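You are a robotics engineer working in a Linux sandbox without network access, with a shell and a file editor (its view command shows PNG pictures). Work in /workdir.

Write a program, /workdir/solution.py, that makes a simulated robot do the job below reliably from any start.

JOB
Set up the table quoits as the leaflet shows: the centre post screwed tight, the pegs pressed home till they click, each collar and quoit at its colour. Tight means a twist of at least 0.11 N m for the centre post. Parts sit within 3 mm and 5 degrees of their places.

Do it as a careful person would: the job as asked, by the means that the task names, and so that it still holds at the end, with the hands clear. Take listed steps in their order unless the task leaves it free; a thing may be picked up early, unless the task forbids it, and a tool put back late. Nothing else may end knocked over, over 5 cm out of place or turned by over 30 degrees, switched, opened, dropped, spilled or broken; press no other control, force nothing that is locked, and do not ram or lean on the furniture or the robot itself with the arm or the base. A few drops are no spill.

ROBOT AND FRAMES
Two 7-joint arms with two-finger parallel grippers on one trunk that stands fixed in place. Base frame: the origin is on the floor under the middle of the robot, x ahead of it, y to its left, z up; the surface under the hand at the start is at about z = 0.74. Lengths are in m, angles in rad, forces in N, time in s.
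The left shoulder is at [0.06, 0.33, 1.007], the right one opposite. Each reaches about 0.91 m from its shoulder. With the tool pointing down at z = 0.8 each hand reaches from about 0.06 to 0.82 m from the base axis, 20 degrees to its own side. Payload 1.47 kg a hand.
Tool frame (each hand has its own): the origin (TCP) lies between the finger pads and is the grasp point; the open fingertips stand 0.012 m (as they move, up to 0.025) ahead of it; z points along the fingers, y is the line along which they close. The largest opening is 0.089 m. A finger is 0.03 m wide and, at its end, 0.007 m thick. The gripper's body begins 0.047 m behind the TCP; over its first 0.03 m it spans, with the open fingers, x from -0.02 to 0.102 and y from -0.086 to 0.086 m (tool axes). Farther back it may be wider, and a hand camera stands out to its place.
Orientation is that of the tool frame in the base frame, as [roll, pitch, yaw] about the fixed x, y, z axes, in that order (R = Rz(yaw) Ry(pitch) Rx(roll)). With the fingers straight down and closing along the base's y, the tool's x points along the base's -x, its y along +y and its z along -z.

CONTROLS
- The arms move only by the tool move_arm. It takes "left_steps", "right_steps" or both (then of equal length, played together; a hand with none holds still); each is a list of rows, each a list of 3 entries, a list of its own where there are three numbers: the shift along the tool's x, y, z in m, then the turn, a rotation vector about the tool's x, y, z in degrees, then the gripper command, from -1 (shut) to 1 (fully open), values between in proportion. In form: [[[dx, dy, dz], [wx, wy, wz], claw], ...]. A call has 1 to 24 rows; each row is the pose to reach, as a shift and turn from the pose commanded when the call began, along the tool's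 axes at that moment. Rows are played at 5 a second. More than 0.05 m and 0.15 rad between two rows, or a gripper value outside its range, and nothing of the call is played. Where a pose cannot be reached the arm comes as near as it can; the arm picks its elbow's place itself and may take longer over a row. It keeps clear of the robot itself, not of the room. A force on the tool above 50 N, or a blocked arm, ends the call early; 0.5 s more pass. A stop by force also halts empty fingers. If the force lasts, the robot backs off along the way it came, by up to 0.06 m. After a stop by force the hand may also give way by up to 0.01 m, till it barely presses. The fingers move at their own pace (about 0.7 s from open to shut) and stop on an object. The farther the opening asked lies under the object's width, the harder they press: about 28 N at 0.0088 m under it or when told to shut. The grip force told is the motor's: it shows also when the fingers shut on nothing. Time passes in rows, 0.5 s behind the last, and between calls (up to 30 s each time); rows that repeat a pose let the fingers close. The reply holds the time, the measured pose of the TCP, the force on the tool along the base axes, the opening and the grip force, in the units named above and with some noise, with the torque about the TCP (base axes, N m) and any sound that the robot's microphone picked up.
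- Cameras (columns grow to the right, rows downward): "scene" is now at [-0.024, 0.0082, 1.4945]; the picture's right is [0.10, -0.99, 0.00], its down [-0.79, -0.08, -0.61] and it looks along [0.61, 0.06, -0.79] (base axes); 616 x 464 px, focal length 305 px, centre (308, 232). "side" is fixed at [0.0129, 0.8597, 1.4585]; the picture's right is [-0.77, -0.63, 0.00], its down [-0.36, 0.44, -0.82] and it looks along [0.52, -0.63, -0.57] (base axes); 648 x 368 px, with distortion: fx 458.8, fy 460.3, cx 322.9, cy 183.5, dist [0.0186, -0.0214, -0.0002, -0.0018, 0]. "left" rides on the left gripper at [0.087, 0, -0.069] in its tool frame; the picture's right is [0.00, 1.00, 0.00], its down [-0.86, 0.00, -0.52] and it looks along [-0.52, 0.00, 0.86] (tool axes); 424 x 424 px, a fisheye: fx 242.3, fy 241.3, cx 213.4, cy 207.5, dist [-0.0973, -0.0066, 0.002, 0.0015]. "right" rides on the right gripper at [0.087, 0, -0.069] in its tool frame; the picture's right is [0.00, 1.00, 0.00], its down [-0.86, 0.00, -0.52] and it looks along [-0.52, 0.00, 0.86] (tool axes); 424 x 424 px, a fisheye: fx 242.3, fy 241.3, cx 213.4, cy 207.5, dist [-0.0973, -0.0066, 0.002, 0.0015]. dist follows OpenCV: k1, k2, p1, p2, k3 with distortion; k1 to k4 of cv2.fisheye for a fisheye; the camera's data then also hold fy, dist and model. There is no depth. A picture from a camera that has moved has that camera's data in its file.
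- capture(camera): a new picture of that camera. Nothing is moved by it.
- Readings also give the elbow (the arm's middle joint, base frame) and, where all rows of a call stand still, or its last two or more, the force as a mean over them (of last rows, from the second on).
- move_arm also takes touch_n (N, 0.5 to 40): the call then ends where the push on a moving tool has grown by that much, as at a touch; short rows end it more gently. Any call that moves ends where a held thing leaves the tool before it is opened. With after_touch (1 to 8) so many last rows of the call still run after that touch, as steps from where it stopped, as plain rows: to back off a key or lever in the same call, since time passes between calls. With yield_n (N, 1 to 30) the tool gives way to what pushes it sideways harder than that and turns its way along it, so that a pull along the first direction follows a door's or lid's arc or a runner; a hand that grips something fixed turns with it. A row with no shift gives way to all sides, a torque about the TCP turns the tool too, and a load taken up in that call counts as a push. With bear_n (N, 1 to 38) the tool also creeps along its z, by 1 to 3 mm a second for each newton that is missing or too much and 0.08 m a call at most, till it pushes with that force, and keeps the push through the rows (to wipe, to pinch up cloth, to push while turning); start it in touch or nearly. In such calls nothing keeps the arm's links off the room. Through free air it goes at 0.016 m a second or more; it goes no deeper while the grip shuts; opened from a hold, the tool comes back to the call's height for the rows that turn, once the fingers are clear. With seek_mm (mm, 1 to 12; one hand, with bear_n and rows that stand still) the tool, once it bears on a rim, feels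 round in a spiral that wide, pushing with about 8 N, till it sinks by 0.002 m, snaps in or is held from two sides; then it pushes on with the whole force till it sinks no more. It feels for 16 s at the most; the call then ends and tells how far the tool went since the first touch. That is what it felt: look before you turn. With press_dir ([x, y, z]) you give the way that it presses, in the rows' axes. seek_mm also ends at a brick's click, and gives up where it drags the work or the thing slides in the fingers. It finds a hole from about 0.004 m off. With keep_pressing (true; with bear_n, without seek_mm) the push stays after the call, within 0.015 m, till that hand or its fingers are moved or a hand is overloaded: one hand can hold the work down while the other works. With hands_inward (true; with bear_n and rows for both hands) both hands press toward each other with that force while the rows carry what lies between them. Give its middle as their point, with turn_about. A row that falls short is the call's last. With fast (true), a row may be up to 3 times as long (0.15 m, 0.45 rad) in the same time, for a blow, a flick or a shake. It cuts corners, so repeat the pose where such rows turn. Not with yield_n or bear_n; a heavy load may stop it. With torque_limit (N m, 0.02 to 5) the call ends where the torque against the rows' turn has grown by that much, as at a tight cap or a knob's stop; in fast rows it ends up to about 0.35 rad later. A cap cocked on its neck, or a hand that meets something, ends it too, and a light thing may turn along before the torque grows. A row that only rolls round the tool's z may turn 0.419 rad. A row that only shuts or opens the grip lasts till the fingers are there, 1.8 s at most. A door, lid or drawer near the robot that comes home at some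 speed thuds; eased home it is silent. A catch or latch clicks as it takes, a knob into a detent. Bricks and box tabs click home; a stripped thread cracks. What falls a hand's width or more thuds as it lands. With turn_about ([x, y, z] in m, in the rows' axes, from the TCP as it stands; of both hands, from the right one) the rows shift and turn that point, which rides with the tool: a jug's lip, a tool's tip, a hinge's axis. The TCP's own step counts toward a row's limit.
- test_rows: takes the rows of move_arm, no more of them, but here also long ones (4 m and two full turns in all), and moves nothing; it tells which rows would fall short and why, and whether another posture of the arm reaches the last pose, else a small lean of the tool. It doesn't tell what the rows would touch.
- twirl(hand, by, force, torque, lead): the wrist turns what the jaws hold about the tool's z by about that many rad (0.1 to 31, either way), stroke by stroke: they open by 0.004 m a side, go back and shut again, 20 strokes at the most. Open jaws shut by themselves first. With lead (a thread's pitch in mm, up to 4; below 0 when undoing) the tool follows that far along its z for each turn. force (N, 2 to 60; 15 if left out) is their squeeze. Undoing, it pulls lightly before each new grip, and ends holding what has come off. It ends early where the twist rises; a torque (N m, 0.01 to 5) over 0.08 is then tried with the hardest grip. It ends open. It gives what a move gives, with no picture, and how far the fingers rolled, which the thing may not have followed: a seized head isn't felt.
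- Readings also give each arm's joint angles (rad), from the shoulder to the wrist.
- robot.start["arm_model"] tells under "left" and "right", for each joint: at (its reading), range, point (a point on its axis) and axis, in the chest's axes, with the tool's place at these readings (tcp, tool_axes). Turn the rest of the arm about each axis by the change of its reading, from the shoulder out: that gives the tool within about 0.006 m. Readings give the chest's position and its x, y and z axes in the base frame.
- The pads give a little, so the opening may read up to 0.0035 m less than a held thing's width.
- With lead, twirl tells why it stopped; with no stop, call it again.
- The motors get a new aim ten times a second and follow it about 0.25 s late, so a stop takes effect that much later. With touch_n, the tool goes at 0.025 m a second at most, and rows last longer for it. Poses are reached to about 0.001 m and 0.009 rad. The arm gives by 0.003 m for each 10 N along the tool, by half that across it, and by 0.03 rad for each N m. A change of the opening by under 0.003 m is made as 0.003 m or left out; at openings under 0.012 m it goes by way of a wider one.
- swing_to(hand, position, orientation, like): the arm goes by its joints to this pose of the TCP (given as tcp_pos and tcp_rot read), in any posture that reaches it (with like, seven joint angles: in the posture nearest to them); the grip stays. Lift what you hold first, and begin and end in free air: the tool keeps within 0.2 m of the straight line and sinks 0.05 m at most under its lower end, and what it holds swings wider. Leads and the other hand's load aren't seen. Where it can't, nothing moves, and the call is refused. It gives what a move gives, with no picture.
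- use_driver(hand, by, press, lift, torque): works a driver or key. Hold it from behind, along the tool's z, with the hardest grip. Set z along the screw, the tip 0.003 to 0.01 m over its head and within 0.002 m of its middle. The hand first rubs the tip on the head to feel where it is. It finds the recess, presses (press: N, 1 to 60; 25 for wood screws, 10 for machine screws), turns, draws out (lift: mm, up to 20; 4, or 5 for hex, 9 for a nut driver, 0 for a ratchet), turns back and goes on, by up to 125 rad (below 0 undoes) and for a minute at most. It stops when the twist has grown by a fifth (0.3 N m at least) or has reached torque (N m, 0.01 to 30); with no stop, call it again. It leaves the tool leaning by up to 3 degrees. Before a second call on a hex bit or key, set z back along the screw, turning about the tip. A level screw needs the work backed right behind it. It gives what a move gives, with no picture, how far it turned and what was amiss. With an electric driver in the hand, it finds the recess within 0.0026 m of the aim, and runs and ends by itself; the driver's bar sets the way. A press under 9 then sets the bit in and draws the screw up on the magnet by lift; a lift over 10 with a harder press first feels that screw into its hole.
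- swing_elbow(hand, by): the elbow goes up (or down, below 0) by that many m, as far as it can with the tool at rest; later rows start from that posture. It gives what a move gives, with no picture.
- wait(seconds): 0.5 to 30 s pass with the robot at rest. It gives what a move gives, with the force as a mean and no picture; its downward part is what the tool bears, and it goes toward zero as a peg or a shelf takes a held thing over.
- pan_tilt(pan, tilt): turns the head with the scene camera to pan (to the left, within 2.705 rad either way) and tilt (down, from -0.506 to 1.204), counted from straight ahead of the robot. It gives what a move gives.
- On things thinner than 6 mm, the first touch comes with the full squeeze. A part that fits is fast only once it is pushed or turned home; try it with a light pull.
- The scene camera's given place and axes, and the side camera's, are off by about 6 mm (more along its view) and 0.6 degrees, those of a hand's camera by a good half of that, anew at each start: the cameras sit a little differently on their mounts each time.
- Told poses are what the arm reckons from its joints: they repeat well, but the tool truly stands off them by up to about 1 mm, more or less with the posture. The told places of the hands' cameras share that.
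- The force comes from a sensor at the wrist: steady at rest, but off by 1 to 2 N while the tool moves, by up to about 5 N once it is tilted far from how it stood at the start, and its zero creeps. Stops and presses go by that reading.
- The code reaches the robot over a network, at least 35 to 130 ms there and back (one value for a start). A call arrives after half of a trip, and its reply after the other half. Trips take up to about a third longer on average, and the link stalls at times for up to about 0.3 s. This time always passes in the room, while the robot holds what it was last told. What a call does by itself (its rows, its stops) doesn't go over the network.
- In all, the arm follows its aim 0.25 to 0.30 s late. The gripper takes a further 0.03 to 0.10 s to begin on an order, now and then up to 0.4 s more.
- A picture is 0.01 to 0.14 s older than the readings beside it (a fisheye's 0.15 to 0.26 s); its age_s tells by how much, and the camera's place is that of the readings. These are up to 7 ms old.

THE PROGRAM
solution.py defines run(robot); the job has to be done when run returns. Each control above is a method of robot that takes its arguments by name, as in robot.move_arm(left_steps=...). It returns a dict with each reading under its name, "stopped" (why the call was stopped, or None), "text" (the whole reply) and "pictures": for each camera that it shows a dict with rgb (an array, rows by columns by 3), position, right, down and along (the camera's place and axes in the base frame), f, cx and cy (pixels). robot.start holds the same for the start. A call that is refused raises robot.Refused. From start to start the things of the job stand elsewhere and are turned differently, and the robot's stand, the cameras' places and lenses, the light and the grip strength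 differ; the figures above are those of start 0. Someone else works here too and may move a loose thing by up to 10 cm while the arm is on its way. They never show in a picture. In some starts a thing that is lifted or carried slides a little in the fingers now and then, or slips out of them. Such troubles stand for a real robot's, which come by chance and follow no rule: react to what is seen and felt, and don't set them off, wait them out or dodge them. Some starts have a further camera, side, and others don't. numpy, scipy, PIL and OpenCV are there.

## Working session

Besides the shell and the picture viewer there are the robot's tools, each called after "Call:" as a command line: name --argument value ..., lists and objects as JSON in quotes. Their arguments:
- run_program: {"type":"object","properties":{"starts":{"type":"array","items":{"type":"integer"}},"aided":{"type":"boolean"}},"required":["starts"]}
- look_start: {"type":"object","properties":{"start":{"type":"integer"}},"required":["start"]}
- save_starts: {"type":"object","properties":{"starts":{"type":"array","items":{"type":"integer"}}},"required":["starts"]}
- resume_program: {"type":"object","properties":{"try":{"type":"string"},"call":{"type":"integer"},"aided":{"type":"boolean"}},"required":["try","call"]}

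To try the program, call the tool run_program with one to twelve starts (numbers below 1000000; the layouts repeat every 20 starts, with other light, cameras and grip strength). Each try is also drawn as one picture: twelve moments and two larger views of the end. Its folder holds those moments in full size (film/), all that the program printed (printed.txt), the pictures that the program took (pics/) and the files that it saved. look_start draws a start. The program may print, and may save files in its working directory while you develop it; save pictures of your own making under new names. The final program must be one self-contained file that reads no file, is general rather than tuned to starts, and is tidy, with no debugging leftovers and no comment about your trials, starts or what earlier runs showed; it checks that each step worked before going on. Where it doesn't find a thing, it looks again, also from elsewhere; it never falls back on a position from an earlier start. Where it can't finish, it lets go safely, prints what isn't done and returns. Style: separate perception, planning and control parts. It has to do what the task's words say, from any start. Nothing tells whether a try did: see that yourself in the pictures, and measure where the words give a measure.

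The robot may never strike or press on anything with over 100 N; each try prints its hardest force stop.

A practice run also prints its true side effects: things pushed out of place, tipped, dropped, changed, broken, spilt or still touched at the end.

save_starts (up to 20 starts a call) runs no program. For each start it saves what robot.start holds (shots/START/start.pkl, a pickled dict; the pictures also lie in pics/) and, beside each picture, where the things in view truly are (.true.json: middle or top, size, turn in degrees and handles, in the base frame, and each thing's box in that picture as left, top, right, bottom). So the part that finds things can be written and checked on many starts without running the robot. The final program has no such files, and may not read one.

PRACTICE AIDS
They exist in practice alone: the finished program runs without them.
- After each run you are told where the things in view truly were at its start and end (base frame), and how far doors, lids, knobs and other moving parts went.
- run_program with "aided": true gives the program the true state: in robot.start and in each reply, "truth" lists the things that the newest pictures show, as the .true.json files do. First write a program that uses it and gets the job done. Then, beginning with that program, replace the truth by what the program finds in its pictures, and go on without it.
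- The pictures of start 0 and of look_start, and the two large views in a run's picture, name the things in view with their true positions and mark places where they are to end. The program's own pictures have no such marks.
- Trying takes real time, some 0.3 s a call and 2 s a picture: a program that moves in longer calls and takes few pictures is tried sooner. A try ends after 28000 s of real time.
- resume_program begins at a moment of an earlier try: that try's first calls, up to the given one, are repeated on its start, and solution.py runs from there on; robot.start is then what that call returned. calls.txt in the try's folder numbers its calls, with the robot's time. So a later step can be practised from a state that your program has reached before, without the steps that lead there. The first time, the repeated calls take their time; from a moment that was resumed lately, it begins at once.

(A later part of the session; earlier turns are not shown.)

```bash
cd /workdir && ls && cat build.sh && wc -l src/*.py && cat src/00_head.py src/10_shapes.py
```

```text
base.py
build.sh
cal0.py
cal_left0.npy
cal_right0.npy
cams0.pkl
col.py
dev.py
geo.py
lib.py
mont.py
pics
runs
shots
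solution.py
src
start0
t1.py
tab.py
v.py
#!/bin/bash
cd /workdir; cat src/[0-9]*.py > lib.py; [ "$1" = lib ] || cp lib.py solution.py; python3 -c "import lib"
  136 src/00_head.py
  150 src/10_shapes.py
  291 src/20_vision.py
  179 src/30_scene.py
  233 src/40_plan.py
  162 src/50_control.py
 1151 total
"""Set up the table quoits: cross, centre post, pegs, collars, quoits.

The file has four parts: perception (pictures to poses), planning (poses to
grips and routes), control (grips and routes to robot calls) and the job.
Poses are 4 x 4 matrices in the base frame; units are m, rad and N.
"""
import itertools

import cv2
import numpy as np
from scipy.spatial.transform import Rotation

# ----------------------------------------------------------------------------
# The kit, the leaflet and the robot
# ----------------------------------------------------------------------------

TABLE = 0.74
TRAY = TABLE + 0.008
RACK = TRAY + 0.015
DECK = TABLE + 0.02                # top face of the cross
STUD_TOP = DECK + 0.014
TENON = 0.012
HOLE_PITCH = 0.09
THREAD_PITCH = 0.001
TIGHT = 0.11

# The leaflet's view from above, in the frame of the cross: x to green, y to red.
SEATS = {"green": (HOLE_PITCH, 0.0), "red": (0.0, HOLE_PITCH), "blue": (0.0, -HOLE_PITCH),
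         "yellow": (-HOLE_PITCH, 0.0), "white": (0.0, 0.0)}

HANDS = ("left", "right")
SHOULDER = {"left": np.array([0.06, 0.33, 1.007]), "right": np.array([0.06, -0.33, 1.007])}
FULL_OPENING = 0.0888
CAMERA_AT = np.array([0.087, 0.0, -0.069])
CAMERA_ALONG = np.array([-0.517, 0.0, 0.856])
CAMERA_TILT = 0.543                # at this tilt of the tool its camera looks straight down
UP = np.array([0.0, 0.0, 1.0])


class Setback(Exception):
    """A step did not work; the text says what was seen or felt."""


def frame(position=(0, 0, 0), turn=(0, 0, 0)):
    pose = np.eye(4)
    pose[:3, :3] = Rotation.from_rotvec(turn).as_matrix()
    pose[:3, 3] = position
    return pose


def shifted(pose, by):
    return frame(by) @ pose


def apply(pose, points):
    return np.asarray(points) @ pose[:3, :3].T + pose[:3, 3]


def inverse(pose):
    return np.linalg.inv(pose)


def unit(vectors):
    return vectors / (np.linalg.norm(vectors, axis=-1, keepdims=True) + 1e-12)


def wrap(angle):
    return (angle + np.pi) % (2 * np.pi) - np.pi


def ramp(value, zero, one):
    return np.clip((value - zero) / (one - zero), 0, 1)


def yaw_of(pose):
    return np.arctan2(pose[1, 0], pose[0, 0])


def lean_of(pose):
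    return np.arccos(np.clip(pose[2, 2], -1, 1))


def turn_between(a, b):
    """The shortest rotation vector that takes the direction a to b."""
    axis = np.cross(a, b)
    return unit(axis) * np.arctan2(np.linalg.norm(axis), np.dot(a, b))


def distance(a, b):
    return np.linalg.norm(a[:3, 3] - b[:3, 3])


def circle(radius, z=0.0, count=24):
    angle = np.linspace(0, 2 * np.pi, count, endpoint=False)
    return np.column_stack([radius * np.cos(angle), radius * np.sin(angle), np.full(count, z)])


def grid(*axes):
    return np.array(list(itertools.product(*axes)), float)


def balls(centres, radius):
    return np.column_stack([centres, np.full(len(centres), radius)])


def carried(pose, spheres):
    return np.column_stack([apply(pose, spheres[:, :3]), spheres[:, 3]])


NO_SPHERES = np.zeros((0, 4))


def fingertip(opening):
    """How far the fingertips stand ahead of the TCP; they swing on 55 mm links."""
    return np.sqrt(0.055 ** 2 - (opening / 2 - 0.0095) ** 2) - 0.0303


def hand_boxes(opening):
    """The hand as boxes (lowest corner, highest corner) in the tool frame; the camera is last."""
    half, tip = opening / 2, fingertip(opening)
    finger = [(0.015, half, half + 0.007, tip - 0.011, tip),
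              (0.015, half, half + 0.013, tip - 0.040, tip - 0.010),
              (0.018, half, half + 0.022, tip - 0.056, tip - 0.036),
              (0.016, min(half, 0.014), half + 0.015, -0.05, min(tip - 0.045, -0.03)),
              (0.008, half + 0.01, half + 0.035, tip - 0.066, tip - 0.044),
              (0.008, half + 0.02, min(half + 0.05, 0.086), tip - 0.095, tip - 0.058)]
    boxes = [[(-x, min(side * y0, side * y1), z0), (x, max(side * y0, side * y1), z1)]
             for x, y0, y1, z0, z1 in finger for side in (1, -1)]
    boxes += [[(-0.024, -0.05, -0.10), (0.033, 0.05, -0.047)],
              [(-0.038, -0.05, -0.19), (0.038, 0.05, -0.10)],
              [(-0.056, -0.018, -0.124), (-0.024, 0.018, -0.081)],
              [(-0.07, -0.06, -0.30), (0.05, 0.06, -0.17)],
              [(0.036, -0.008, -0.13), (0.09, 0.008, -0.088)],
              [(0.078, -0.015, -0.102), (0.113, 0.015, -0.066)]]
    return np.array(boxes)


# ----------------------------------------------------------------------------
# Perception: the shapes of the parts
# ----------------------------------------------------------------------------
# A shape gives the edges that an eye at some place sees of it, as a list of
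# (colour on the inner side, points, tangents, outward directions); spheres that
# fill it; and a stencil of (colour, weight, points) to find it by from above.

def outline(vertices, eye, spacing):
    """Points, tangents and outward directions on the outline of a convex solid."""
    axis = unit(np.clip(eye, vertices.min(0), vertices.max(0)) - eye)
    across = unit(np.cross(axis, (0.31, 0.57, 0.76)))
    rays = vertices - eye
    flat = rays @ np.column_stack([across, np.cross(axis, across)]) / np.maximum(rays @ axis, 1e-6)[:, None]
    corners = vertices[cv2.convexHull(flat.astype(np.float32), returnPoints=False).ravel()]
    sides = np.roll(corners, -1, axis=0) - corners
    ends = np.cumsum(np.linalg.norm(sides, axis=1))
    along = np.arange(spacing / 2, ends[-1], spacing)
    which = np.searchsorted(ends, along)
    tangents = unit(sides[which])
    points = corners[which] + sides[which] - tangents * (ends[which] - along)[:, None]
    return points, tangents, points - vertices.mean(0)


def rim(colour, radius, centre, outward, count):
    spokes = circle(1.0, count=count)
    return colour, centre + radius * spokes, np.cross(UP, spokes), outward * spokes


def chosen(colour, edge, keep):
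    return (colour, *(values[keep] for values in edge))


class Bar:
    """A cross bar about its middle, with the first colour at its +x end."""
    half = np.array([0.128, 0.018, 0.01])
    paint_from = 0.106
    width = 0.036
    height = 0.02
    yaws = np.radians(np.arange(0, 360, 4))

    def __init__(self, front, back, holes):
        self.ends = ((front, 1), (back, -1))
        self.holes = holes
        self.spheres = balls(grid(np.linspace(-0.124, 0.124, 36), np.linspace(-0.014, 0.014, 5), [0.006]), 0.004)
        along = np.r_[-0.1:-0.025:0.008, 0.028:0.101:0.008]
        self.stencil = [("wood", 0.5, grid(along, (-0.012, 0, 0.012))),
                        ("wood", -0.4, grid(along, (-0.032, 0.032)))]
        self.stencil += [(colour, 0.25, grid(side * np.array([0.111, 0.117, 0.123]), (-0.012, 0, 0.012)))
                         for colour, side in self.ends]

    def edges(self, eye):
        edge = outline(grid(*zip(-self.half, self.half)), eye, 0.003)
        x = edge[0][:, 0]
        found = [chosen("wood", edge, (abs(x) > 0.026) & (abs(x) < self.paint_from - 0.004))]
        for colour, side in self.ends:
            found.append(chosen(colour, edge, side * x > self.paint_from + 0.003))
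            line = grid([side * self.paint_from], np.linspace(-0.014, 0.014, 8), [self.half[2]])
            found.append((colour, line, np.tile((0, 1.0, 0), (8, 1)), np.tile((-side, 0, 0.0), (8, 1))))
        return found + [rim("light", radius, (x, 0, self.half[2]), -1, 16) for x, radius in self.holes]


class Cross:
    """Both bars joined, in the frame of the upper one."""
    height = Bar.height
    yaws = Bar.yaws
    lower_in_upper = frame(turn=(0, 0, -np.pi / 2))

    def __init__(self, lower, upper):
        self.bars = [(lower, self.lower_in_upper)] + ([(upper, np.eye(4))] if upper else [])
        self.spheres = np.vstack([carried(pose, bar.spheres) for bar, pose in self.bars])
        self.stencil = [(colour, weight / len(self.bars), points @ pose[:2, :2].T)
                        for bar, pose in self.bars for colour, weight, points in bar.stencil]

    def edges(self, eye):
        return [(colour, apply(pose, points), tangents @ pose[:3, :3].T, outward @ pose[:3, :3].T)
                for bar, pose in self.bars for colour, points, tangents, outward in bar.edges(apply(inverse(pose), eye))]


class Stick:
    """A peg or the post about its middle, with its tapered end at +z."""

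    def __init__(self, radius, height, tenon):
        self.width, self.height, self.tenon = 2 * radius, height, tenon
        top, foot = height / 2, -height / 2
        self.shaft = np.vstack([circle(radius, foot + tenon), circle(radius, top - 0.009),
                                circle(radius - 0.001, top - 0.004), circle(radius - 0.0035, top)])
        self.tip = np.vstack([circle(0.0038, foot), circle(0.0048, foot + 0.0015), circle(0.0048, foot + tenon)])
        self.spheres = balls(grid([0], [0], np.linspace(foot + radius, top - radius, 12)), radius)

    def edges(self, eye):
        shaft = outline(self.shaft, eye, 0.0015)
        if not self.tenon:
            return [("round wood", *shaft)]
        shoulder = self.tenon - self.height / 2
        tip = outline(self.tip, eye, 0.001)
        to_shoulder = (shoulder - eye[2]) / (tip[0][:, 2:] - eye[2] + 1e-9)
        clear = np.linalg.norm((eye + to_shoulder * (tip[0] - eye))[:, :2], axis=1) > self.width / 2 + 0.001
        return [chosen("round wood", shaft, shaft[0][:, 2] > shoulder + 0.001),
                chosen("round wood", tip, clear & (tip[0][:, 2] < shoulder - 0.001))]


class Collar:
    width = 0.0285
    height = 0.013
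    yaws = (0.0,)

    def __init__(self, colour):
        self.colour = colour
        self.bore = 0.0095 if colour == "white" else 0.0076
        outer, top = self.width / 2, self.height / 2
        self.body = np.vstack([circle(radius, side * z, 36) for side in (1, -1)
                               for radius, z in ((outer, top - 0.0015), (outer - 0.0012, top))])
        self.spheres = balls(np.vstack([circle(0.0105, z, 12) for z in (-0.0025, 0.0025)]), 0.004)
        self.stencil = [(colour, 1.0, circle(0.0115)[:, :2]), (colour, -1.0, circle(0.023)[:, :2])]

    def edges(self, eye):
        top = np.array([0, 0, np.sign(eye[2]) * (self.height / 2 - 0.0005)])
        bore = rim("light", self.bore, top, -1, 24)
        if self.colour == "white":
            return [rim("white", self.width / 2 - 0.0002, top, 1, 48), bore]
        return [(self.colour, *outline(self.body, eye, 0.002)), bore]


class Quoit:
    radius = 0.024
    rope = 0.0053
    width = 2 * (radius + rope)
    height = 0.011
    yaws = (0.0,)

    def __init__(self, colour):
        self.colour = colour
        self.spheres = balls(circle(self.radius, count=24), self.height / 2)
        self.stencil = [(colour, 1.0, circle(self.radius, count=48)[:, :2]),
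                        (colour, -0.5, circle(0.012)[:, :2]), (colour, -0.5, circle(0.037, count=48)[:, :2])]

    def edges(self, eye):
        core = circle(self.radius, count=60)
        tangents = unit(np.cross(UP, core))
        sideways = unit(np.cross(tangents, core - eye))
        return [(self.colour, core + side * self.rope * sideways, tangents, side * sideways) for side in (1, -1)]


PEG_HOLES = [(HOLE_PITCH, 0.005), (-HOLE_PITCH, 0.005)]
LOWER_BAR = Bar("blue", "red", PEG_HOLES)
UPPER_BAR = Bar("green", "yellow", PEG_HOLES + [(0.0, 0.0036)])
POST = Stick(0.009, 0.084, 0.0)
PEG = Stick(0.007, 0.074, TENON)
```

```bash
cd /workdir && cat src/20_vision.py
```

```text
# ----------------------------------------------------------------------------
# Perception: pictures, edge fitting and search
# ----------------------------------------------------------------------------

TABLE_COLOUR = np.array([0.85, 1.0, 0.88], np.float32)
# colour: (middle hue, hue range with full score, with no score, saturation with no score, with full score)
HUES = {"wood": (30, 11, 16, 0.16, 0.32), "yellow": (54, 9, 14, 0.3, 0.5), "red": (-8, 17, 26, 0.25, 0.45),
        "green": (138, 28, 45, 0.24, 0.42), "blue": (222, 20, 35, 0.25, 0.45), "table": (135, 45, 70, 0.05, 0.1)}


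class Camera:
    """What is learnt about a hand camera: how it sits on its mount, and its colour cast."""

    def __init__(self):
        self.mount = np.eye(4)
        self.table_colour = None

    def balance(self, rgb):
        """The picture scaled so that the table top has its standard colour."""
        pixels = cv2.blur(rgb, (5, 5))[20:290:3, 60:364:3].reshape(-1, 3)
        pixels = pixels[pixels.mean(1) > 35]
        chroma = pixels / pixels.sum(1, keepdims=True)
        if self.table_colour is None:
            greenness = np.where(np.ptp(chroma, axis=1) < 0.11, chroma[:, 1], 0)
            low, high = np.percentile(greenness, (78, 95))
            self.table_colour = np.median(pixels[(greenness >= low) & (greenness <= high)], axis=0)
        for _ in range(3):
            near = np.linalg.norm((chroma - self.table_colour / self.table_colour.sum()) * (1, 2, 1), axis=1) < 0.025
            if near.mean() > 0.05:
                self.table_colour = np.median(pixels[near], axis=0)
        return rgb * (TABLE_COLOUR / self.table_colour)


class View:
    """A picture of a hand camera, with the hand's pose and opening at the time."""

    def __init__(self, picture, camera, tool, opening):
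        self.camera, self.tool, self.opening = camera, tool, opening
        self.told = frame(picture["position"])
        axes = np.column_stack([picture["right"], picture["down"], picture["along"]])
        self.told[:3, :3] = Rotation.from_matrix(axes).as_matrix()
        self.focal = np.array([picture["f"], picture.get("fy", picture["f"])])
        self.centre = np.array([picture["cx"], picture["cy"]])
        self.distortion = np.r_[np.asarray(picture["dist"])[::-1], 1.0]
        self.rgb = camera.balance(np.asarray(picture["rgb"], np.float32))
        self.hsv = cv2.cvtColor(cv2.GaussianBlur(self.rgb, (0, 0), 0.7), cv2.COLOR_RGB2HSV)
        self.scores = {}

    @property
    def pose(self):
        return self.told @ self.camera.mount

    def project(self, points, pose=None):
        local = apply(inverse(self.pose if pose is None else pose), points)
        radius = np.linalg.norm(local[..., :2], axis=-1, keepdims=True) + 1e-12
        angle = np.minimum(np.arctan2(radius, local[..., 2:]), 1.5)
        return self.centre + self.focal * local[..., :2] / radius * angle * np.polyval(self.distortion, angle ** 2)

    def sees(self, points, spheres=NO_SPHERES):
        """Which points are in the picture and hidden neither by the hand nor by the spheres."""
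        pixels = self.project(points)
        seen = (np.linalg.norm(pixels - self.centre, axis=1) < 222) & (abs(pixels - 212) < 205).all(1)
        eye = self.pose[:3, 3]
        origin = apply(inverse(self.tool), eye)
        rays = (points - eye) @ self.tool[:3, :3] + 1e-12
        for low, high in hand_boxes(self.opening)[:13]:
            a, b = (low - 0.0012 - origin) / rays, (high + 0.0012 - origin) / rays
            enter, leave = np.minimum(a, b).max(1), np.maximum(a, b).min(1)
            seen &= ~((enter < leave) & (enter < 1) & (leave > 0))
        if len(spheres):
            centres = spheres[:, :3] - eye
            along = unit(points - eye) @ centres.T
            hit = (centres ** 2).sum(1) - along ** 2 < (spheres[:, 3] + 0.001) ** 2
            seen &= ~(hit & (along > 0) & (along < np.linalg.norm(points - eye, axis=1)[:, None] - 0.002)).any(1)
        return seen

    def score(self, colour):
        """How much each pixel is of that colour, from 0 to about 1."""
        if colour not in self.scores:
            self.scores[colour] = self._score(colour).astype(np.float32)
        return self.scores[colour]

    def _score(self, colour):
        hue, saturation, value = np.moveaxis(self.hsv, 2, 0)
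        if colour == "light":
            return np.log(value + 0.05)
        if colour == "round wood":
            return self.score("wood")
        if colour in ("white", "felt"):
            grey = ramp(saturation, 0.3, 0.18) * (1 - self.score("table"))
            if colour == "felt":
                return grey * ramp(value, 0.9, 0.75) * ramp(value, 0.15, 0.25)
            return grey * np.clip(np.log(value / 0.35 + 1e-6), 0, 1.3)
        middle, full, none, pale, vivid = HUES[colour]
        score = ramp(abs((hue - middle + 180) % 360 - 180), none, full) * ramp(saturation, pale, vivid)
        if colour == "table":
            score = score * ramp(saturation, 0.42, 0.3)
        return score * (ramp(value, 0.2, 0.35) if colour == "blue" else ramp(value, 0.08, 0.16))


def sample(image, pixels):
    pixels = pixels.astype(np.float32)
    return cv2.remap(image, pixels[..., 0], pixels[..., 1], cv2.INTER_LINEAR)


class Edges:
    """Where one view shows a shape's edges, sought within reach pixels of where they are expected."""

    def __init__(self, view, shape, pose, reach, spheres):
        self.view = view
        groups = shape.edges(apply(inverse(pose), view.pose[:3, 3]))
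        colours = np.concatenate([[group[0]] * len(group[1]) for group in groups])
        points, tangents, outward = (np.vstack([group[i] for group in groups]) for i in (1, 2, 3))
        seen = view.sees(apply(pose, points), spheres)
        self.expected = int(seen.sum())
        colours, points, tangents, outward = colours[seen], points[seen], tangents[seen], outward[seen]
        pixels = view.project(apply(pose, points))
        normals = unit(view.project(apply(pose, points + 1e-4 * tangents)) - pixels) @ np.array([[0, 1], [-1, 0]])
        away = view.project(apply(pose, points + 1e-4 * unit(outward))) - pixels
        normals *= np.sign((away * normals).sum(1, keepdims=True))
        offsets, found = self._search(colours, pixels, normals, reach) if self.expected else (np.zeros(0), seen[seen])
        self.points, self.normals = points[found], normals[found]
        self.targets = (pixels + offsets[:, None] * normals)[found]

    def _search(self, colours, pixels, normals, reach):
        steps = np.arange(-reach - 4, reach + 4.01, 0.5)
        lines = pixels[:, None] + steps[:, None] * normals[:, None]
        profile = np.zeros(lines.shape[:2], np.float32)
        for colour in set(colours):
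            profile[colours == colour] = sample(self.view.score(colour), lines[colours == colour])
        fall = cv2.filter2D(profile, -1, np.array([[1, 1, 1, 1, 0.5, 0, -0.5, -1, -1, -1, -1]]) / 4.5)
        rgb = sample(self.view.rgb, lines)
        # Gloss hides the colour of round wood, so there any sharp change counts too.
        change = cv2.filter2D(np.log(rgb + 0.1), -1, np.array([[1, 1, 1, 0, -1, -1, -1]]) / 3)
        change = np.minimum(np.linalg.norm(change, axis=2), 0.4) * (colours == "round wood")[:, None]
        strength = (0.7 * fall + 1.5 * change) * (abs(steps) <= reach)
        best = np.clip(np.argmax(strength * (1 - 0.3 * (steps / reach) ** 2), axis=1), 8, len(steps) - 9)
        rows = np.arange(len(best))
        window = rgb[rows[:, None], best[:, None] + np.arange(-5, 6)]
        contrast = window[:, :2].mean(1) - window[:, -2:].mean(1)
        slope = np.maximum(((window[:, :-2] - window[:, 2:]) * contrast[:, None]).sum(2), 0) ** 3 + 1e-15
        return steps[best] + slope @ np.arange(-2, 2.01, 0.5) / slope.sum(1), strength[rows, best] > 0.21

    def errors(self, pose, camera=None):
        return ((self.view.project(apply(pose, self.points), camera) - self.targets) * self.normals).sum(1)


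def solve(errors, start, spread, scale):
    """Robust least squares of pixel errors; each unknown is held to zero within its spread."""
    x, spread = np.array(start, float), np.asarray(spread, float)
    for _ in range(4):
        now = errors(x)
        jacobian = np.column_stack([(errors(x + step) - now) / 1e-6 for step in 1e-6 * np.eye(len(x))]) * spread
        weights = 1 / (1 + (now / scale) ** 2) ** 2
        normal = (jacobian.T * weights) @ jacobian + np.eye(len(x))
        x -= spread * np.linalg.solve(normal, (jacobian.T * weights) @ now + x / spread)
    return x


class Fit:
    """The pose near a guess at which a shape's edges match the views.

    spread tells how far the guess may be off along and about its own axes.
    A seventh unknown takes up the blur that makes a thing look fatter or thinner.
    match is the share of the edge points in sight that the views confirm.
    """

    def __init__(self, shape, guess, views, spread, spheres=NO_SPHERES, reach=8):
        x = np.zeros(7)
        spread = np.r_[np.maximum(spread, 1e-6), 0.2]

        def pose(x):
            return guess @ frame(x[:3], x[3:6])

        def errors(x):
            return np.concatenate([e.errors(pose(x)) for e in edges]) + x[6]

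        for width in (reach, 0.7 * reach, 0.45 * reach, 2.5, 2):
            width = max(2, round(width))
            edges = [Edges(view, shape, pose(x), width, spheres) for view in views]
            x = solve(errors, x, spread, 0.6 * width)
        self.pose = pose(x)
        self.confirmed = int((abs(errors(x)) < 1.3).sum())
        self.expected = sum(e.expected for e in edges)
        self.match = self.confirmed / max(self.expected, 25)


def flat(shift, turn=0.0, height=0.0, lean=0.0):
    """The spread of a guess for a thing that lies or stands."""
    return np.array([shift, shift, height, lean, lean, turn])


def calibrate(views, shape, guess):
    """Find how a camera sits on its mount from views of one level thing; gives the thing's pose and the match."""
    camera = views[0].camera
    start = camera.mount
    spread = np.r_[[0.003] * 3, [0.007] * 3, 0.02, 0.02, 0.1, [0.0003] * 3 * len(views)]

    def pose(x):
        return guess @ frame((x[6], x[7], 0), (0, 0, x[8]))

    def errors(x):
        mount = start @ frame(x[:3], x[3:6])
        return np.concatenate([e.errors(pose(x), shifted(e.view.told @ mount, slip))
                               for e, slip in zip(edges, x[9:].reshape(-1, 3))])

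    x = np.zeros(len(spread))
    own = [Fit(shape, guess, [view], flat(0.01, 0.05, 0.004, 0.01), reach=14).pose for view in views]
    for reach, scale in ((3, 30.0), (3, 3.0), (3, 1.0)):
        edges = [Edges(view, shape, near, reach, NO_SPHERES) for view, near in zip(views, own)]
        x = solve(errors, x, spread, scale)
    match = (abs(errors(x)) < 1.2).sum() / max(sum(e.expected for e in edges), 1)
    return start @ frame(x[:3], x[3:6]), pose(x), match


class Plan:
    """The table as the views show it from straight above."""
    cell = 0.0025
    corner = np.array([0.30, -0.80])
    size = (280, 680)

    def __init__(self, views):
        self.views = views
        self.cells = np.stack(np.indices(self.size), axis=-1) * self.cell + self.corner
        self.lookups = {}

    def _lookup(self, z):
        if z not in self.lookups:
            points = np.dstack([self.cells, np.full(self.size, z)])
            coarse = points[::2, ::2]
            self.lookups[z] = []
            for view in self.views:
                rays = coarse.reshape(-1, 3) - view.pose[:3, 3]
                weight = view.sees(coarse.reshape(-1, 3)) * (unit(rays)[:, 2] < -0.5) / (rays ** 2).sum(1) ** 2
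                weight = weight.reshape(coarse.shape[:2]).repeat(2, 0).repeat(2, 1).astype(np.float32)
                self.lookups[z].append((view.project(points), weight))
        return self.lookups[z]

    def layers(self, colour, z):
        """For each view: the colour's score at that height, and how well the view shows each cell."""
        return [(sample(view.score(colour), pixels), weight) for view, (pixels, weight) in zip(self.views, self._lookup(z))]

    def score(self, colour, z):
        layers = self.layers(colour, z)
        return sum(score * weight for score, weight in layers) / (sum(weight for _, weight in layers) + 1e-6)

    def peaks(self, score, least, count, apart):
        score = score.copy()
        for _ in range(count):
            cell = np.unravel_index(np.argmax(score), score.shape)
            if score[cell] < least:
                return
            yield cell
            score[np.linalg.norm(self.cells - self.cells[cell], axis=-1) < apart] = -1

    def lying(self, shape, count=4):
        """Likely poses of a thing that lies flat, the best first."""
        z = TRAY + 0.009
        scores = {colour: self.score(colour, z) for colour, _, _ in shape.stencil}
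        radius = int(max(np.linalg.norm(points, axis=1).max() for _, _, points in shape.stencil) / self.cell) + 2
        best, best_yaw = np.full(self.size, -1.0), np.zeros(self.size)
        for yaw in shape.yaws:
            kernels = {colour: np.zeros((2 * radius + 1,) * 2, np.float32) for colour in scores}
            for colour, weight, points in shape.stencil:
                cells = np.round(points @ frame(turn=yaw * UP)[:2, :2].T / self.cell).astype(int) + radius
                np.add.at(kernels[colour], tuple(cells.T), weight / len(points))
            total = sum(cv2.filter2D(scores[colour], -1, kernels[colour], borderType=cv2.BORDER_CONSTANT) for colour in scores)
            best_yaw[total > best] = yaw
            best = np.maximum(best, total)
        best = cv2.GaussianBlur(best, (0, 0), 0.8)
        return [frame((*self.cells[cell], TRAY + shape.height / 2 - 0.002), best_yaw[cell] * UP)
                for cell in self.peaks(best, 0.2, count, 0.025)]

    def standing(self, count=12):
        """Likely places of upright sticks: where every view shows wood at every height."""
        layers = [layer for z in (RACK + 0.022, RACK + 0.037, RACK + 0.052) for layer in self.layers("wood", z)]
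        seen = sum((weight > 0).astype(np.float32) for _, weight in layers)
        wood = sum(score * (weight > 0) for score, weight in layers) / np.maximum(seen, 5)
        wood = cv2.GaussianBlur(wood, (0, 0), 1.2)
        narrow = wood - cv2.morphologyEx(wood, cv2.MORPH_OPEN, np.ones((13, 13), np.uint8))
        return [self.cells[cell] for cell in self.peaks(narrow * (wood > 0.7), 0.2, count, 0.02)]

    def patches(self, mask, close, least_area):
        """The cells of each large patch of a mask, as points."""
        mask = cv2.morphologyEx(mask.astype(np.uint8), cv2.MORPH_OPEN, np.ones((3, 3), np.uint8))
        mask = cv2.morphologyEx(mask, cv2.MORPH_CLOSE, np.ones((close, close), np.uint8))
        count, labels, stats, _ = cv2.connectedComponentsWithStats(mask)
        order = sorted(range(1, count), key=lambda i: -stats[i, cv2.CC_STAT_AREA])
        return [self.cells[labels == i] for i in order if stats[i, cv2.CC_STAT_AREA] * self.cell ** 2 > least_area]
```

```bash
cd /workdir && cat src/30_scene.py
```

```text
# ----------------------------------------------------------------------------
# Perception: what is where
# ----------------------------------------------------------------------------

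class Part:
    """A part of the kit. seat is its pose on the cross, once it has been put there."""

    def __init__(self, name, shape):
        self.name, self.shape = name, shape
        self.pose = None
        self.seat = None
        self.held = False
        self.views = []            # the views that show it where it now is

    @property
    def spheres(self):
        return carried(self.pose, self.shape.spheres)


class Scene:
    def __init__(self):
        self.cross = Part("lower bar", Cross(LOWER_BAR, None))
        self.upper = Part("upper bar", UPPER_BAR)
        self.post = Part("centre post", POST)
        self.pegs = [Part("peg", PEG) for _ in range(4)]
        self.collars = {colour: Part(colour + " collar", Collar(colour)) for colour in SEATS}
        self.quoits = {colour: Part(colour + " quoit", Quoit(colour)) for colour in SEATS}
        self.parts = [self.upper, self.post, *self.pegs, *self.collars.values(), *self.quoits.values()]
        self.leaflet = NO_SPHERES
        self.rack = NO_SPHERES
        self.trays = np.zeros(Plan.size, np.uint8)
        self.bare = np.zeros(Plan.size, np.uint8)

    def loose(self, parts=None):
        return [part for part in parts or self.parts if part.seat is None and not part.held]

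    def spheres(self, *left_out):
        """Everything known that stands on the table or is held, but for the parts named."""
        parts = [part for part in [self.cross, *self.parts] if part.pose is not None and part not in left_out]
        return np.vstack([self.leaflet, self.rack] + [part.spheres for part in parts])

    def hiding(self, *left_out):
        """The spheres that may hide a thing from a camera above the table."""
        return self.spheres(*left_out)[len(self.leaflet):]

    @staticmethod
    def _at(raster, points):
        cells = np.round((np.asarray(points)[:, :2] - Plan.corner) / Plan.cell).astype(int)
        return raster[tuple(np.clip(cells, 0, np.array(Plan.size) - 1).T)] > 0

    def floor(self, points):
        return np.where(self._at(self.trays, points), TRAY, TABLE)

    def is_bare(self, points):
        return self._at(self.bare, points).all()

    def move_cross(self, pose):
        self.cross.pose = pose
        for part in self.parts:
            if part.seat is not None:
                part.pose = pose @ part.seat

    def fix(self, part, seat):
        part.seat, part.held, part.views = seat, False, []
        part.pose = self.cross.pose @ seat
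        if part is self.upper:
            self.cross.shape = Cross(LOWER_BAR, UPPER_BAR)

    def read_surroundings(self, plan):
        """Map the trays, the bare table top and the leaflet."""
        self.bare = (plan.score("table", TABLE) > 0.5).astype(np.uint8)
        white = cv2.GaussianBlur(plan.score("white", TABLE), (0, 0), 1)
        for points in plan.patches((white > 0.55) & (plan.cells[..., 0] > 0.6), 9, 0.01)[:1]:
            foot = points[points[:, 0] < points[:, 0].min() + 0.05]
            sheet = grid([0], np.arange(foot[:, 1].min() - 0.01, foot[:, 1].max() + 0.02, 0.02), np.arange(0, 0.3, 0.02))
            sheet[:, 0] = 0.3 * sheet[:, 2]
            self.leaflet = balls(sheet + (points[:, 0].min() + 0.01, 0, TABLE), 0.012)
        front = self.leaflet[:, 0].min() if len(self.leaflet) else np.inf
        self.trays[:] = 0
        for points in plan.patches(plan.score("felt", TRAY) > 0.5, 3, 0.015):
            if points[:, 0].mean() < front:
                middle, sides, angle = cv2.minAreaRect(((points - Plan.corner)[:, ::-1] / Plan.cell).astype(np.float32))
                corners = cv2.boxPoints((middle, np.add(sides, 0.018 / Plan.cell), angle))
                cv2.fillConvexPoly(self.trays, np.round(corners).astype(np.int32), 1)

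    def track_cross(self, views, reach=8):
        """Update the cross from views that show it about where it was."""
        spheres = self.hiding(self.cross, *[self.upper] * (self.upper.seat is not None))
        fit = Fit(self.cross.shape, self.cross.pose, views, flat(0.01, 0.05, 0.0003), spheres, reach)
        if fit.match < 0.5 or fit.confirmed < 40:
            return False
        self.move_cross(shifted(fit.pose, (DECK - Bar.height / 2 - fit.pose[2, 3]) * UP))
        return True

    def find_cross(self, plan):
        known = self.cross.pose
        for guess in plan.lying(self.cross.shape):
            self.move_cross(shifted(guess, (DECK - Bar.height / 2 - guess[2, 3]) * UP))
            if self.track_cross(nearest_views(plan.views, guess, 1), reach=10):
                return True
        self.cross.pose = known
        if known is not None:
            self.move_cross(known)
        return False

    def fit_loose(self, part, guess, views, reach=8):
        """Fit a loose part; None where the views do not bear it out."""
        if isinstance(part.shape, Stick):
            spread, least = flat(0.008, 0, 0.0005, 0.004), 0.4
        elif isinstance(part.shape, Bar):
            spread, least = np.array([0.01, 0.01, 0.005, 0.15, 0.04, 0.05]), 0.5
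        else:
            spread, least = flat(0.008, 0, 0.005, 0.15), 0.6
        fit = Fit(part.shape, guess, views, spread, self.hiding(part), reach)
        plausible = TABLE < fit.pose[2, 3] < RACK + 0.005 + part.shape.height / 2 and lean_of(fit.pose) < 0.8
        return fit if plausible and fit.match >= least else None

    def track(self, part, view):
        """Update a loose part from a new view; False where it is no longer about where it was."""
        alone = self.fit_loose(part, part.pose, [view])
        if alone is None:
            return False
        views = nearest_views(part.views, part.pose, 2) + [view]
        joint = self.fit_loose(part, alone.pose, views, reach=4)
        if joint and distance(joint.pose, alone.pose) < 0.004 and joint.match > 0.8 * alone.match:
            part.pose, part.views = joint.pose, views
        else:
            part.pose, part.views = alone.pose, [view]
        return True

    def find_lying(self, part, plan):
        for guess in plan.lying(part.shape):
            views = nearest_views(plan.views, guess, 2)
            fit = self.fit_loose(part, guess, views)
            if fit:
                part.pose, part.views = fit.pose, views
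                return

    def find_sticks(self, plan):
        wanted = self.loose([self.post, *self.pegs])
        fitted = [part.pose[:2, 3] for part in (self.post, *self.pegs) if part.seat is not None]
        places = [place for place in plan.standing() if all(np.linalg.norm(place - other) > 0.03 for other in fitted)]
        kinds = {part.shape: part for part in wanted}
        found = []
        for place in places:
            for shape, part in kinds.items():
                guess = frame((*place, (RACK - TENON if shape is PEG else TRAY) + shape.height / 2))
                views = nearest_views(plan.views, guess, 3)
                fit = self.fit_loose(part, guess, views, reach=5)
                if fit:
                    found.append((fit.match, shape, fit.pose, views))
        for _, shape, pose, views in sorted(found, key=lambda entry: -entry[0]):
            taken = any(part.pose is not None and distance(part.pose, pose) < 0.015 for part in wanted)
            free = [part for part in wanted if part.shape is shape and part.pose is None]
            if free and not taken:
                free[0].pose, free[0].views = pose, views
        row = np.array([peg.pose[:3, 3] for peg in self.loose(self.pegs) if peg.pose is not None])
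        if len(row) == len(self.pegs):
            along = np.linalg.svd(row - row.mean(0))[2][0]
            rack = frame((*row.mean(0)[:2], RACK - 0.004), np.arctan2(along[1], along[0]) * UP)
            self.rack = carried(rack, balls(grid(np.linspace(-0.096, 0.096, 28), np.linspace(-0.011, 0.011, 4), [0]), 0.004))

    def find_parts(self, plan):
        """Forget where the loose parts were, and find them anew."""
        for part in self.loose():
            part.pose, part.views = None, []
        if self.loose([self.post, *self.pegs]):
            self.find_sticks(plan)
        for part in self.loose():
            if not isinstance(part.shape, Stick):
                self.find_lying(part, plan)


def nearest_views(views, pose, count):
    """The views that show a place best."""
    points = pose[:3, 3] + circle(0.02, count=8)
    return sorted(views, key=lambda view: distance(view.pose, pose) / (view.sees(points).mean() + 0.01))[:count]
```

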